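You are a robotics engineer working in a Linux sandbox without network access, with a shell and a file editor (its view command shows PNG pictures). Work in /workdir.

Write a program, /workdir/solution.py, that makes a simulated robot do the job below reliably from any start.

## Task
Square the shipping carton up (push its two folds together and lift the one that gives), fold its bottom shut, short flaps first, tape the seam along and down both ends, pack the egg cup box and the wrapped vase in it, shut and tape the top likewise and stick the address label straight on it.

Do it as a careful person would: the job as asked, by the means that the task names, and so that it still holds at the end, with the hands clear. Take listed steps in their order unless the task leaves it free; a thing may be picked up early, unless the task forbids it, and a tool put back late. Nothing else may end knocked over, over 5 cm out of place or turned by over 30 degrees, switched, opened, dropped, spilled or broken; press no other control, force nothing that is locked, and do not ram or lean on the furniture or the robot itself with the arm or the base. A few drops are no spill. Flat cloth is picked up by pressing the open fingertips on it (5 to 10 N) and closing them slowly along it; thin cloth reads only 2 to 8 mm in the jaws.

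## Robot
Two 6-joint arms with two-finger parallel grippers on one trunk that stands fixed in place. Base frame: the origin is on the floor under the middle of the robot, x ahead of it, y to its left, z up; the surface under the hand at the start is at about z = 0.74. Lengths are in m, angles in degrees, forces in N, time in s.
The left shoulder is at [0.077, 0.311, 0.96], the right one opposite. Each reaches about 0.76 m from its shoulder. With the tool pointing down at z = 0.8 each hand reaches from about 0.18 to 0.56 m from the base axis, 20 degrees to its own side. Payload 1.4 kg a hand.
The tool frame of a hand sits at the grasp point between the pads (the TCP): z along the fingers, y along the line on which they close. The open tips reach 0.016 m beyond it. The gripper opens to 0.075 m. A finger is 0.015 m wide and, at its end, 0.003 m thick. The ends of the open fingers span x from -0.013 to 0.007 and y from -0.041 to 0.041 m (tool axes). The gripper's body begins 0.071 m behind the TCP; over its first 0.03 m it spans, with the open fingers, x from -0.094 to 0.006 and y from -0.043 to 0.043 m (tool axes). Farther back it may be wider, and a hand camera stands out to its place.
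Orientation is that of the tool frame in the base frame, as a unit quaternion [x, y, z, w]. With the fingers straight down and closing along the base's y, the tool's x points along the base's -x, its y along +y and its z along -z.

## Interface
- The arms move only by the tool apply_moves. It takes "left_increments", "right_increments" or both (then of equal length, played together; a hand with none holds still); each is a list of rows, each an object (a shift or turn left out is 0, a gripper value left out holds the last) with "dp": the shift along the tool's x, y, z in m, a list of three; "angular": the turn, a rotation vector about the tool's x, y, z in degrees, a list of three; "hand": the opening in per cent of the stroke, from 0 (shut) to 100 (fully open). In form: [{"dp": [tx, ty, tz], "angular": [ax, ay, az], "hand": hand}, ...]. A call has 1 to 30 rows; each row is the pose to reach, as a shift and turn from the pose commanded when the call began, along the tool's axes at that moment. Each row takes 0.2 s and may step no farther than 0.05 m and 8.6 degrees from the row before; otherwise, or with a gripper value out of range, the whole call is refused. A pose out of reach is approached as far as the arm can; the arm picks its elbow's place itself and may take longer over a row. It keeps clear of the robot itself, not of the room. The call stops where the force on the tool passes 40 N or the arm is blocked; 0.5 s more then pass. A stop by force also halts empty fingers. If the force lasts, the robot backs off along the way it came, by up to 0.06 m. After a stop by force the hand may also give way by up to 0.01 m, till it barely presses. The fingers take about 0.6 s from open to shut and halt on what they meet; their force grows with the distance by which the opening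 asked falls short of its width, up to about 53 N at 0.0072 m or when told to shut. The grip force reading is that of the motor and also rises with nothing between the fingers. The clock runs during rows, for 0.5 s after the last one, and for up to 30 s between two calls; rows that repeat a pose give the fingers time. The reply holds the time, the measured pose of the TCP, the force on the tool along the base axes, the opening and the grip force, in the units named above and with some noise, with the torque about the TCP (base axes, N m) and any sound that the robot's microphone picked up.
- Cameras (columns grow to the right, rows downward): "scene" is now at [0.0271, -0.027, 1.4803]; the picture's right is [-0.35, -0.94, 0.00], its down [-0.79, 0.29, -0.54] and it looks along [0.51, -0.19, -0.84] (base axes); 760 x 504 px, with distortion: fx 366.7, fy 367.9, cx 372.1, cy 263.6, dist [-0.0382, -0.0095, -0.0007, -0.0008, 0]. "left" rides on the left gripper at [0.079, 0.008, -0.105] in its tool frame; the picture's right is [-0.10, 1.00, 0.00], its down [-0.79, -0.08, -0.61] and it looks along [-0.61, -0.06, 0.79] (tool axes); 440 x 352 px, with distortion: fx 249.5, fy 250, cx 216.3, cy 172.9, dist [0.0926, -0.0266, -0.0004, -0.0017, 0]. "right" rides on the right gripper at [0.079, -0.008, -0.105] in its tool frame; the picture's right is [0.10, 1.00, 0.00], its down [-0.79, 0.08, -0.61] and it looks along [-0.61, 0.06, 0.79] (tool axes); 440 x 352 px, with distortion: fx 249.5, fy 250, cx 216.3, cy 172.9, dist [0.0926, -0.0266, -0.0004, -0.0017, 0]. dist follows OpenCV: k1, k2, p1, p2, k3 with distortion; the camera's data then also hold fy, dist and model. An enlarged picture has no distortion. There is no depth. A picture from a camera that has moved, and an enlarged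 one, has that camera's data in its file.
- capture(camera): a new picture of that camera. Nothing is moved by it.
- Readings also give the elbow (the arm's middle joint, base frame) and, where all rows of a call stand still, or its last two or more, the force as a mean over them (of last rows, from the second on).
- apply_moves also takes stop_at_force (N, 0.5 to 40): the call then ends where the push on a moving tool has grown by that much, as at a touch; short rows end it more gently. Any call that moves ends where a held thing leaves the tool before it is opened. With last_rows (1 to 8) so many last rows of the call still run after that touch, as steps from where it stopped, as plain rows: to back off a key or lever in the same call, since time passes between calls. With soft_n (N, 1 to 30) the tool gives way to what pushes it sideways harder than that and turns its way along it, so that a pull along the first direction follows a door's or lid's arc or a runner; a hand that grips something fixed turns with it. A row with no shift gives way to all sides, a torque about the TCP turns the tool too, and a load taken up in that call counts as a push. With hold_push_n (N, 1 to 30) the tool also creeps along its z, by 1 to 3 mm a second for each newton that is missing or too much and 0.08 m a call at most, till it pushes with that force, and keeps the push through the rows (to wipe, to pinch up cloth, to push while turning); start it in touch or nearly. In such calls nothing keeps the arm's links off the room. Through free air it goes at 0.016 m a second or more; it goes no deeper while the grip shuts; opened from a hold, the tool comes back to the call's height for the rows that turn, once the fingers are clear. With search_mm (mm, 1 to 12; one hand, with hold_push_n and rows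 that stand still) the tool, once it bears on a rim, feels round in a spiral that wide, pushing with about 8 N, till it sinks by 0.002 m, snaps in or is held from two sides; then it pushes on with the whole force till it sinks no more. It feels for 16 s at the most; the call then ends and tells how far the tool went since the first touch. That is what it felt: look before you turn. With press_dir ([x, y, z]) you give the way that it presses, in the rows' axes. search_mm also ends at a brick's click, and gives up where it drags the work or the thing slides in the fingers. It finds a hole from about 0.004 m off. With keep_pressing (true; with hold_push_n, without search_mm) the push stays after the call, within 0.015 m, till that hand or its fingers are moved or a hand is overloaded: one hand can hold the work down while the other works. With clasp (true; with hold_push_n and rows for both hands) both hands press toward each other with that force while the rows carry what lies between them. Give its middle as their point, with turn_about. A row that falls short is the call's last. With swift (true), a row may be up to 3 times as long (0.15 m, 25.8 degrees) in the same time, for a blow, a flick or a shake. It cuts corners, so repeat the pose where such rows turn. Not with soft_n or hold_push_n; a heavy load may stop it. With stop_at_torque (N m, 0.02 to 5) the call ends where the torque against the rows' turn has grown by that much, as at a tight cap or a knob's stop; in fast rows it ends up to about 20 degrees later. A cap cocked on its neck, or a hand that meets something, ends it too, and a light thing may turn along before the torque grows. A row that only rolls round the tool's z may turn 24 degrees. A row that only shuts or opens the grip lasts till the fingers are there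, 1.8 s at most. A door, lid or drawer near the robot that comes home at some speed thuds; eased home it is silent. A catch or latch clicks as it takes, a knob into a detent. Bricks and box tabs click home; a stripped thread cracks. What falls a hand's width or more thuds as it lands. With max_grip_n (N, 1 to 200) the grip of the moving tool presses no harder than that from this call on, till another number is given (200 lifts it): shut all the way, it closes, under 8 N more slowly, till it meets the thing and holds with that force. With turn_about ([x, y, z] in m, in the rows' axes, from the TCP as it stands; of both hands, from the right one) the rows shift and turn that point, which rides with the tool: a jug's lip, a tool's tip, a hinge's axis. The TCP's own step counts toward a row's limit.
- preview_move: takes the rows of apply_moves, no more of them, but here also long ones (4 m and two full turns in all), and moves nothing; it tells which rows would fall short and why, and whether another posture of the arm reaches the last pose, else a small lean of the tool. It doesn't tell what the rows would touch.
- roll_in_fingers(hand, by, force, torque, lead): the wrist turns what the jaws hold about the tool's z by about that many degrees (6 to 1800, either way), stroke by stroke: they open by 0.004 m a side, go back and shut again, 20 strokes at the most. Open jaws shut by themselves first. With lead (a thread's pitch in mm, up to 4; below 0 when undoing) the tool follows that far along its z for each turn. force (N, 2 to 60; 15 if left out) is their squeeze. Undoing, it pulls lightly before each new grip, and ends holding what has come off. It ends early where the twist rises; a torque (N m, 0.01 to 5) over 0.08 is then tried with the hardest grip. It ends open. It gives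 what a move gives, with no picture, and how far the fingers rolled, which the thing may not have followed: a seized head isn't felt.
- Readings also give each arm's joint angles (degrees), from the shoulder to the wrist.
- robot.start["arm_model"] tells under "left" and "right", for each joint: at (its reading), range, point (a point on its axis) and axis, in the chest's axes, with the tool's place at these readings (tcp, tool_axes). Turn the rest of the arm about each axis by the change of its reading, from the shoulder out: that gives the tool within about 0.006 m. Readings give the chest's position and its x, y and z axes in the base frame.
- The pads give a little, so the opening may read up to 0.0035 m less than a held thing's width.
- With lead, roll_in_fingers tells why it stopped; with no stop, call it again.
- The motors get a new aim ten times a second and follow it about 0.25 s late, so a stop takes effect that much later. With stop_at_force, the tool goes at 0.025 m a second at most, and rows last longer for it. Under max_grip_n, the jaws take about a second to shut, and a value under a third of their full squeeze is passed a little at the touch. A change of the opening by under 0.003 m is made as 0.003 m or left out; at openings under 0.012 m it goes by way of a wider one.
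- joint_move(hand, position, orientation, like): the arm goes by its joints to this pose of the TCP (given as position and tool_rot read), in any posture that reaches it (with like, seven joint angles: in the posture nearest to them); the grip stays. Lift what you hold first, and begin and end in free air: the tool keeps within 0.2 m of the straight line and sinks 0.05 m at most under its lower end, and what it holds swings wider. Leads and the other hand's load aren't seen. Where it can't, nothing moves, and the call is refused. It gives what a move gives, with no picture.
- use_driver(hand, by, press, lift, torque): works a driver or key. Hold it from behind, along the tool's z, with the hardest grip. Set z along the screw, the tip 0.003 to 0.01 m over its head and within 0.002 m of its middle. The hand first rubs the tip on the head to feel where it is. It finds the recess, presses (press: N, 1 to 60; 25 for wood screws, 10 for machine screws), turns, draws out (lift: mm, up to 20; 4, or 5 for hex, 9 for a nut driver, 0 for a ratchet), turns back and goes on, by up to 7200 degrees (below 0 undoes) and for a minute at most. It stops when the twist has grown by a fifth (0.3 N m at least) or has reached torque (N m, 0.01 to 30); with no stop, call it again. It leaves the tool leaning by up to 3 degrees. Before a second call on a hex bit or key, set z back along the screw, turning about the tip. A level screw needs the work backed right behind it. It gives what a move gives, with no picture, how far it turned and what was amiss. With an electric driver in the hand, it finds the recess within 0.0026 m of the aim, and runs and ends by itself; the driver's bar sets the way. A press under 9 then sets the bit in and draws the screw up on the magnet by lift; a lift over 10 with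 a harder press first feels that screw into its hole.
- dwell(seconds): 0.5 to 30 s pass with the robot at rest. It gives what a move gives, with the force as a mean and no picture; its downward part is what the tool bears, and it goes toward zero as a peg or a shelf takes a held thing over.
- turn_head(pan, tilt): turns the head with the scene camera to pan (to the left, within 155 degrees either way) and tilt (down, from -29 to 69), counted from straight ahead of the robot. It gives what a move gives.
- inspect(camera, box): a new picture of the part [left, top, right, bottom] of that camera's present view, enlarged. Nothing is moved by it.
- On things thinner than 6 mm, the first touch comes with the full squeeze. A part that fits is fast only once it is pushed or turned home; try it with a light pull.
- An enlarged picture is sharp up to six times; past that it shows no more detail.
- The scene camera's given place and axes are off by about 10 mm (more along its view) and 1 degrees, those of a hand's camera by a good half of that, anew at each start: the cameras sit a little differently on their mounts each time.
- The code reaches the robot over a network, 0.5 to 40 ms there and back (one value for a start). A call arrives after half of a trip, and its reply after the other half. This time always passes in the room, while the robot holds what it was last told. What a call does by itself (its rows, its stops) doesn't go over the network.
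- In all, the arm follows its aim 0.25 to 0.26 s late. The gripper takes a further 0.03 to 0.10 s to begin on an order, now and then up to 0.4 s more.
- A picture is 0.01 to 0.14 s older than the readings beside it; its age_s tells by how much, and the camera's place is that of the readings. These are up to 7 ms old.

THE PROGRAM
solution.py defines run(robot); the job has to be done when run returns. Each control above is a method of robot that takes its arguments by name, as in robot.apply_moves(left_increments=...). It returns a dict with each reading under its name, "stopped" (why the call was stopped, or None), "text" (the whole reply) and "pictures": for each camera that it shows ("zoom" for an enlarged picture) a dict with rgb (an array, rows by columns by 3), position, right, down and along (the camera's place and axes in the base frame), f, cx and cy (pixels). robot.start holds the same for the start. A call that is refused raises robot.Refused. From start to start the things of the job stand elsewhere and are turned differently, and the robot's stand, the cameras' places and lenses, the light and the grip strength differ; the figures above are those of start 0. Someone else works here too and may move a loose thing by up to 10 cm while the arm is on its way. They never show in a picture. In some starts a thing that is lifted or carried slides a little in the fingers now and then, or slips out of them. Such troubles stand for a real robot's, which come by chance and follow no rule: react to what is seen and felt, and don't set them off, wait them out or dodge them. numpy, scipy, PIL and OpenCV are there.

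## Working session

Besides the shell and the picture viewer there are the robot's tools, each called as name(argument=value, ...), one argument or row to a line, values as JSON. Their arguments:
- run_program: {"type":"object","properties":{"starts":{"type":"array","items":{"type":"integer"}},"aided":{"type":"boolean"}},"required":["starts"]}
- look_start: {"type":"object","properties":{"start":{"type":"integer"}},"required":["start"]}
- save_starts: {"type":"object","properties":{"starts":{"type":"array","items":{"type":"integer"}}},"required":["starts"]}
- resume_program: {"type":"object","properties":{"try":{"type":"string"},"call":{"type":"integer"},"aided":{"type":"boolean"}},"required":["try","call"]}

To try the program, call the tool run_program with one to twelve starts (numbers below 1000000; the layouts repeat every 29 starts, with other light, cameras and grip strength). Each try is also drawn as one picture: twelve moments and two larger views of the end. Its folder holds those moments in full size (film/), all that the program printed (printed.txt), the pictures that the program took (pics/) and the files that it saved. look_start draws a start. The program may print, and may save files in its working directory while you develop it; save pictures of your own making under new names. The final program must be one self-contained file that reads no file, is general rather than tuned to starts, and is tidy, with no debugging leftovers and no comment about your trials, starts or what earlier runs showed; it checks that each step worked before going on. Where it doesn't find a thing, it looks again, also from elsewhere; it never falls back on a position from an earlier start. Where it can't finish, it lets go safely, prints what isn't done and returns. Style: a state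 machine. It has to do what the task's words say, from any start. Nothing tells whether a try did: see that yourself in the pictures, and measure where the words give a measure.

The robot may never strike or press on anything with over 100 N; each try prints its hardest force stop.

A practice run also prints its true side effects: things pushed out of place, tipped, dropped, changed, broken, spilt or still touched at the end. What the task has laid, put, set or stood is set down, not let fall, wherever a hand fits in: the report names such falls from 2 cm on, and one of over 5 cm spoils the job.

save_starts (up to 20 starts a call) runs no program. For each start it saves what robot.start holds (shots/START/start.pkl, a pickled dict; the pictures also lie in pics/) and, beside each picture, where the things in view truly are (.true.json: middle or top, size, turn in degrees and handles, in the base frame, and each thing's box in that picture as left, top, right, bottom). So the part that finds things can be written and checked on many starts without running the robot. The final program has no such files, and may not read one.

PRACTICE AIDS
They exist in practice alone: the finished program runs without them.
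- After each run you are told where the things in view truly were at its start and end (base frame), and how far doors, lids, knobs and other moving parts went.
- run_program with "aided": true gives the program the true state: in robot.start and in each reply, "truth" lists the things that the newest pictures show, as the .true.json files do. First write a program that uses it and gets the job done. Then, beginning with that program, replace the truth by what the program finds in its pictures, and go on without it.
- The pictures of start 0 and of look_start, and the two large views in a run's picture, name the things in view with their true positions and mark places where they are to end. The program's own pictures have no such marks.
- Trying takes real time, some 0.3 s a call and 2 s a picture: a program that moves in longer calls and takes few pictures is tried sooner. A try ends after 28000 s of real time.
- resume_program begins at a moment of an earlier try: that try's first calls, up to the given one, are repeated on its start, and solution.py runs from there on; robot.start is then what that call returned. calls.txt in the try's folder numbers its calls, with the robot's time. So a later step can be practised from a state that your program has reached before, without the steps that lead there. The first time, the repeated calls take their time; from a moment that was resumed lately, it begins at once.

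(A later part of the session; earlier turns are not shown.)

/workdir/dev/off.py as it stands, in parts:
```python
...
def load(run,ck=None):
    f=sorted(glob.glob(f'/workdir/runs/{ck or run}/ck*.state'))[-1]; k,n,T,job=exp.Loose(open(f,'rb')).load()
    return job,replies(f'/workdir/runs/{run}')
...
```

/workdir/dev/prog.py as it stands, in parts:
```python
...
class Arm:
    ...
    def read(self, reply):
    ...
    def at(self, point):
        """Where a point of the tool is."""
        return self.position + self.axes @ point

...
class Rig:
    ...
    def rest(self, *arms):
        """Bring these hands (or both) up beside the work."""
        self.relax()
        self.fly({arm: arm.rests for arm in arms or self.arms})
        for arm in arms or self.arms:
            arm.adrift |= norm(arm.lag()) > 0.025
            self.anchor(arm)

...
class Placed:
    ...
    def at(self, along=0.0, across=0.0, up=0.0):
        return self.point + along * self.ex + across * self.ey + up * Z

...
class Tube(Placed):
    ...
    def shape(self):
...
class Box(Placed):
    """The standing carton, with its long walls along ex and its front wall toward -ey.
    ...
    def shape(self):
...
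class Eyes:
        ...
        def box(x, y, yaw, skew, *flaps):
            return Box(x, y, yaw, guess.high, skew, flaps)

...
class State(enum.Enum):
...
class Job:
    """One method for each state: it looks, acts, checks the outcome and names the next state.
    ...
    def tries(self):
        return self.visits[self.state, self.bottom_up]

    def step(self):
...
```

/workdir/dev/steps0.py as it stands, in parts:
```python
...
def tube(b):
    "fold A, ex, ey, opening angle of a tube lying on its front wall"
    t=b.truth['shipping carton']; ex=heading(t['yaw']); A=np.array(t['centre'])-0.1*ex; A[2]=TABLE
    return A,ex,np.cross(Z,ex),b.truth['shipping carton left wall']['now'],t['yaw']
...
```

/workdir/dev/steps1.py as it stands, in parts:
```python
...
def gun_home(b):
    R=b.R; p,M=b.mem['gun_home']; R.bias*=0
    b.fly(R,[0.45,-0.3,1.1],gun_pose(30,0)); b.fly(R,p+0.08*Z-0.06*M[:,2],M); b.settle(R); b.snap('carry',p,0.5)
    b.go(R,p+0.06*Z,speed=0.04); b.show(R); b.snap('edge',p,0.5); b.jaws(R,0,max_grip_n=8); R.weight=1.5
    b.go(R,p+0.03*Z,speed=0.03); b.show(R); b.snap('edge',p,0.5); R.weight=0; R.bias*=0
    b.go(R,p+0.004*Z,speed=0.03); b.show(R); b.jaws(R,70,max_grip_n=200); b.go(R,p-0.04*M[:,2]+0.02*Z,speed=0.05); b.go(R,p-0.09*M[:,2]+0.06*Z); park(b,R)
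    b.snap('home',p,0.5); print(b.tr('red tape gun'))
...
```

View /workdir/runs/145_start3020/film.png

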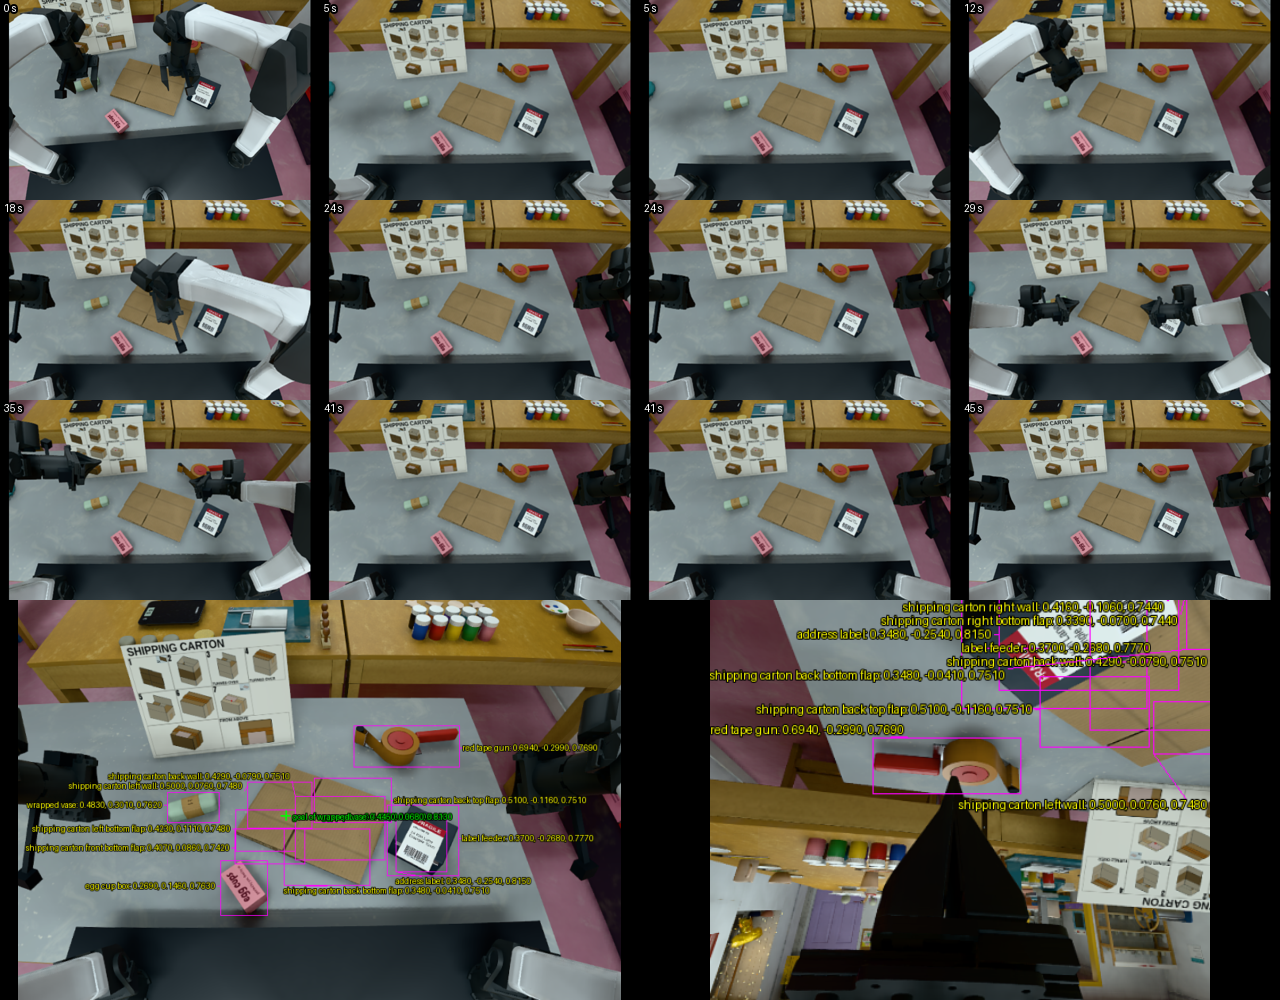

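```bash
cd /workdir; grep -n -A14 'def rest' dev/prog.py; python3 - <<'E'
import pickle,numpy as np
s=pickle.load(open('shots/3020/start.pkl','rb'))
small={'pictures':{k:dict(f=v['f'],cx=v['cx'],cy=v['cy'],rgb=np.zeros(v['rgb'].shape[:2]+(0,),np.uint8)) for k,v in s['pictures'].items()}}
open('solution.py','w').write(open('dev/prog.py').read()+'''

def run(robot):
    import pickle
    first = pickle.loads(bytes.fromhex("%s"))

    class Resumed:
        Refused = robot.Refused
        start = {**robot.start, **first}

        def __getattr__(self, name):
            return getattr(robot, name)

    job = Job(Resumed())
    for arm in job.rig.arms:
        arm.adrift = True
    job.rig.rest()
    while job.state is State.SURVEY and job.tries() < 2:
        job.step()
    print(job.state, dict(job.visits), job.eyes.mounts["scene"].round(3))
    if job.feeder:
        print(job.tube.at(0.1).round(3), job.tube.yaw, job.feeder.point.round(3), job.gun_home.centre.round(3))
'''%pickle.dumps(small).hex())
E
python3 -c "import solution"
```

```text
475:    def rest(self, *arms):
476-        """Bring these hands (or both) up beside the work."""
477-        self.relax()
478-        self.fly({arm: arm.rests for arm in arms or self.arms})
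479-        for arm in arms or self.arms:
480-            arm.adrift |= norm(arm.lag()) > 0.025
481-            self.anchor(arm)
482-
483-    def anchor(self, arm):
484-        """After a stop, what the arm was last told is known only roughly: tell it anew."""
485-        if arm.adrift:
486-            position, axes = arm.read_pose(arm.sent)
487-            position = position + arm.reading[0] - arm.read_pose(arm.reading[1])[0]
488-            self.call("joint_move", hand=arm.name, position=position.tolist(), like=list(arm.posture),
489-                      orientation=Rotation.from_matrix(axes).as_quat().tolist())
```

resume_program(
  try="143_start3020",
  call=1,
)

```text
start 3020: the program ran to its end; ended at 53 s after 40 calls; force stops 0; side effects: none; picture: runs/146_start3020/film.png
truly, at the start (base frame, m): egg cup box middle [0.269, 0.146, 0.763], turned 38.0 degrees; shipping carton inside top [0.445, 0.068, 0.813], turned -115.0 degrees; wrapped vase middle [0.483, 0.301, 0.762], turned -72.0 degrees; address label middle [0.348, -0.254, 0.815], turned -122.0 degrees; shipping carton right bottom flap middle [0.339, -0.07, 0.744], turned to -0.0 degrees (shut 90.0, open 0.0); shipping carton back bottom flap middle [0.348, -0.041, 0.751], turned to 0.0 degrees (shut 90.0, open 0.0); shipping carton back wall middle [0.429, -0.079, 0.751], turned to 178.0 degrees (shut 90.0, open 0.0); label feeder middle [0.37, -0.268, 0.777], turned -122.0 degrees; shipping carton left bottom flap middle [0.423, 0.111, 0.748], turned to 0.0 degrees (shut 90.0, open 0.0); shipping carton front bottom flap middle [0.407, 0.086, 0.742], turned to 0.0 degrees (shut 90.0, open 0.0); shipping carton back top flap middle [0.51, -0.116, 0.751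], turned to 0.0 degrees (shut 90.0, open 0.0); shipping carton left wall middle [0.5, 0.076, 0.748], turned to 2.0 degrees (shut 90.0, open 0.0); shipping carton front top flap middle [0.568, 0.011, 0.742], turned to 0.0 degrees (shut 90.0, open 0.0); shipping carton left top flap middle [0.577, 0.04, 0.748], turned to 0.0 degrees (shut 90.0, open 0.0); red tape gun middle [0.694, -0.299, 0.769], turned 97.0 degrees
truly, at the end (base frame, m): egg cup box middle [0.269, 0.146, 0.763], turned 38.0 degrees; shipping carton inside top [0.445, 0.068, 0.813], turned -115.0 degrees; wrapped vase middle [0.483, 0.301, 0.762], turned -72.0 degrees; address label middle [0.348, -0.254, 0.815], turned -122.0 degrees; label feeder middle [0.37, -0.268, 0.777], turned -122.0 degrees
truly, parts that move: shipping carton right bottom flap turns from 90 (shut) to 0 (open) degrees: -0 at the start, -0 to -0 on the way, -0 at the end; shipping carton back bottom flap turns from 90 (shut) to 0 (open) degrees: 0 at the start, 0 to 0 on the way, 0 at the end; shipping carton back wall turns from 90 (shut) to 0 (open) degrees: 178 at the start, 178 to 178 on the way, 178 at the end; shipping carton left bottom flap turns from 90 (shut) to 0 (open) degrees: 0 at the start, 0 to 0 on the way, 0 at the end; shipping carton front bottom flap turns from 90 (shut) to 0 (open) degrees: 0 at the start, 0 to 0 on the way, 0 at the end; shipping carton back top flap turns from 90 (shut) to 0 (open) degrees: 0 at the start, 0 to 0 on the way, 0 at the end; shipping carton left wall turns from 90 (shut) to 0 (open) degrees: 2 at the start, 2 to 2 on the way, 2 at the end; shipping carton front top flap turns from 90 (shut) to 0 (open) degrees: 0 at the start, 0 to 0 on the way, 0 at the end
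State.CLEAR {(<State.SURVEY: 'find the things'>, True): 1} [ 0.006  0.002  0.027 -1.322  0.324  1.632]
[0.488 0.049 0.74 ] -114.9104215957646 [ 0.366 -0.266  0.74 ] [ 0.687 -0.299  0.74 ]
```

```bash
cd /workdir; cp dev/prog.py solution.py
```

```text
(no output)
```

```bash
cd /workdir; cmp dev/prog.py solution.py && echo same; python3 dev/unused.py; grep -n -E 'open\(|pickle|truth|trace\.txt|START|\bstart [0-9]' solution.py | grep -v -E 'pop_open|stands_open' ; grep -n 'print(' solution.py; head -22 solution.py; python3 - <<'E'
import collections, types, solution as s
seen=[]
s.fold_long_flaps=lambda rig,box,hold:(seen.append(box.flaps),0.0)[1]
j=s.Job.__new__(s.Job); j.state,j.bottom_up,j.visits,j.rig=s.State.FOLD_LONG,False,collections.Counter(),None
j.put_gun_down=lambda:None; j.eyes=types.SimpleNamespace(find_box=lambda b:b)
j.bring=lambda p:setattr(j,'box',s.Box(0.44,0,-24,0.11,0,(83,87,44,-3)))
for _ in range(2):
    j.state=s.State.FOLD_LONG; j.step(); print(j.state, seen[-1])
E
```

```text
same
def run
local shape part
local shape part
long lines []
2067:    RADIUS, START = 0.0125, -0.048
2129:        rig.track(self.roller(wall + 0.03, self.START), speed=0.08)
2131:        rig.move(self.roller(wall, self.START), self.roller(wall, self.START, 0, 4) | self.braced(2), speed=0.03)
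2132:        self.roll(self.roller(self.where()[0], self.START, 0, 5.5))
2371:            print(f"Trouble while trying to {self.state.value}: {trouble}.")
2389:        print(f"Could not {self.state.value}.")
2699:    print(f"Not done: {', '.join(step.value for step in job.to_do)}." if job.to_do else "The job is done.")
"""Square up, tape, pack and label a shipping carton with two arms.

The file holds, in this order: geometry, a model of the soft arms, the layer that moves them,
vision (shapes fitted to colour outlines), the handling skills and the state machine of the job.
Lengths are in metres, angles in degrees, forces in newtons, all in the robot's base frame.
"""
import collections
import contextlib
import enum
import itertools
import re

import cv2
import numpy as np
from scipy.optimize import least_squares, minimize
from scipy.spatial.transform import Rotation

X, Y, Z = np.eye(3)
TABLE = 0.74


class Trouble(Exception):
State.REACH_GUN (90, 90, 0, 0)
State.REACH_GUN (83, 87, 44, -3)
```

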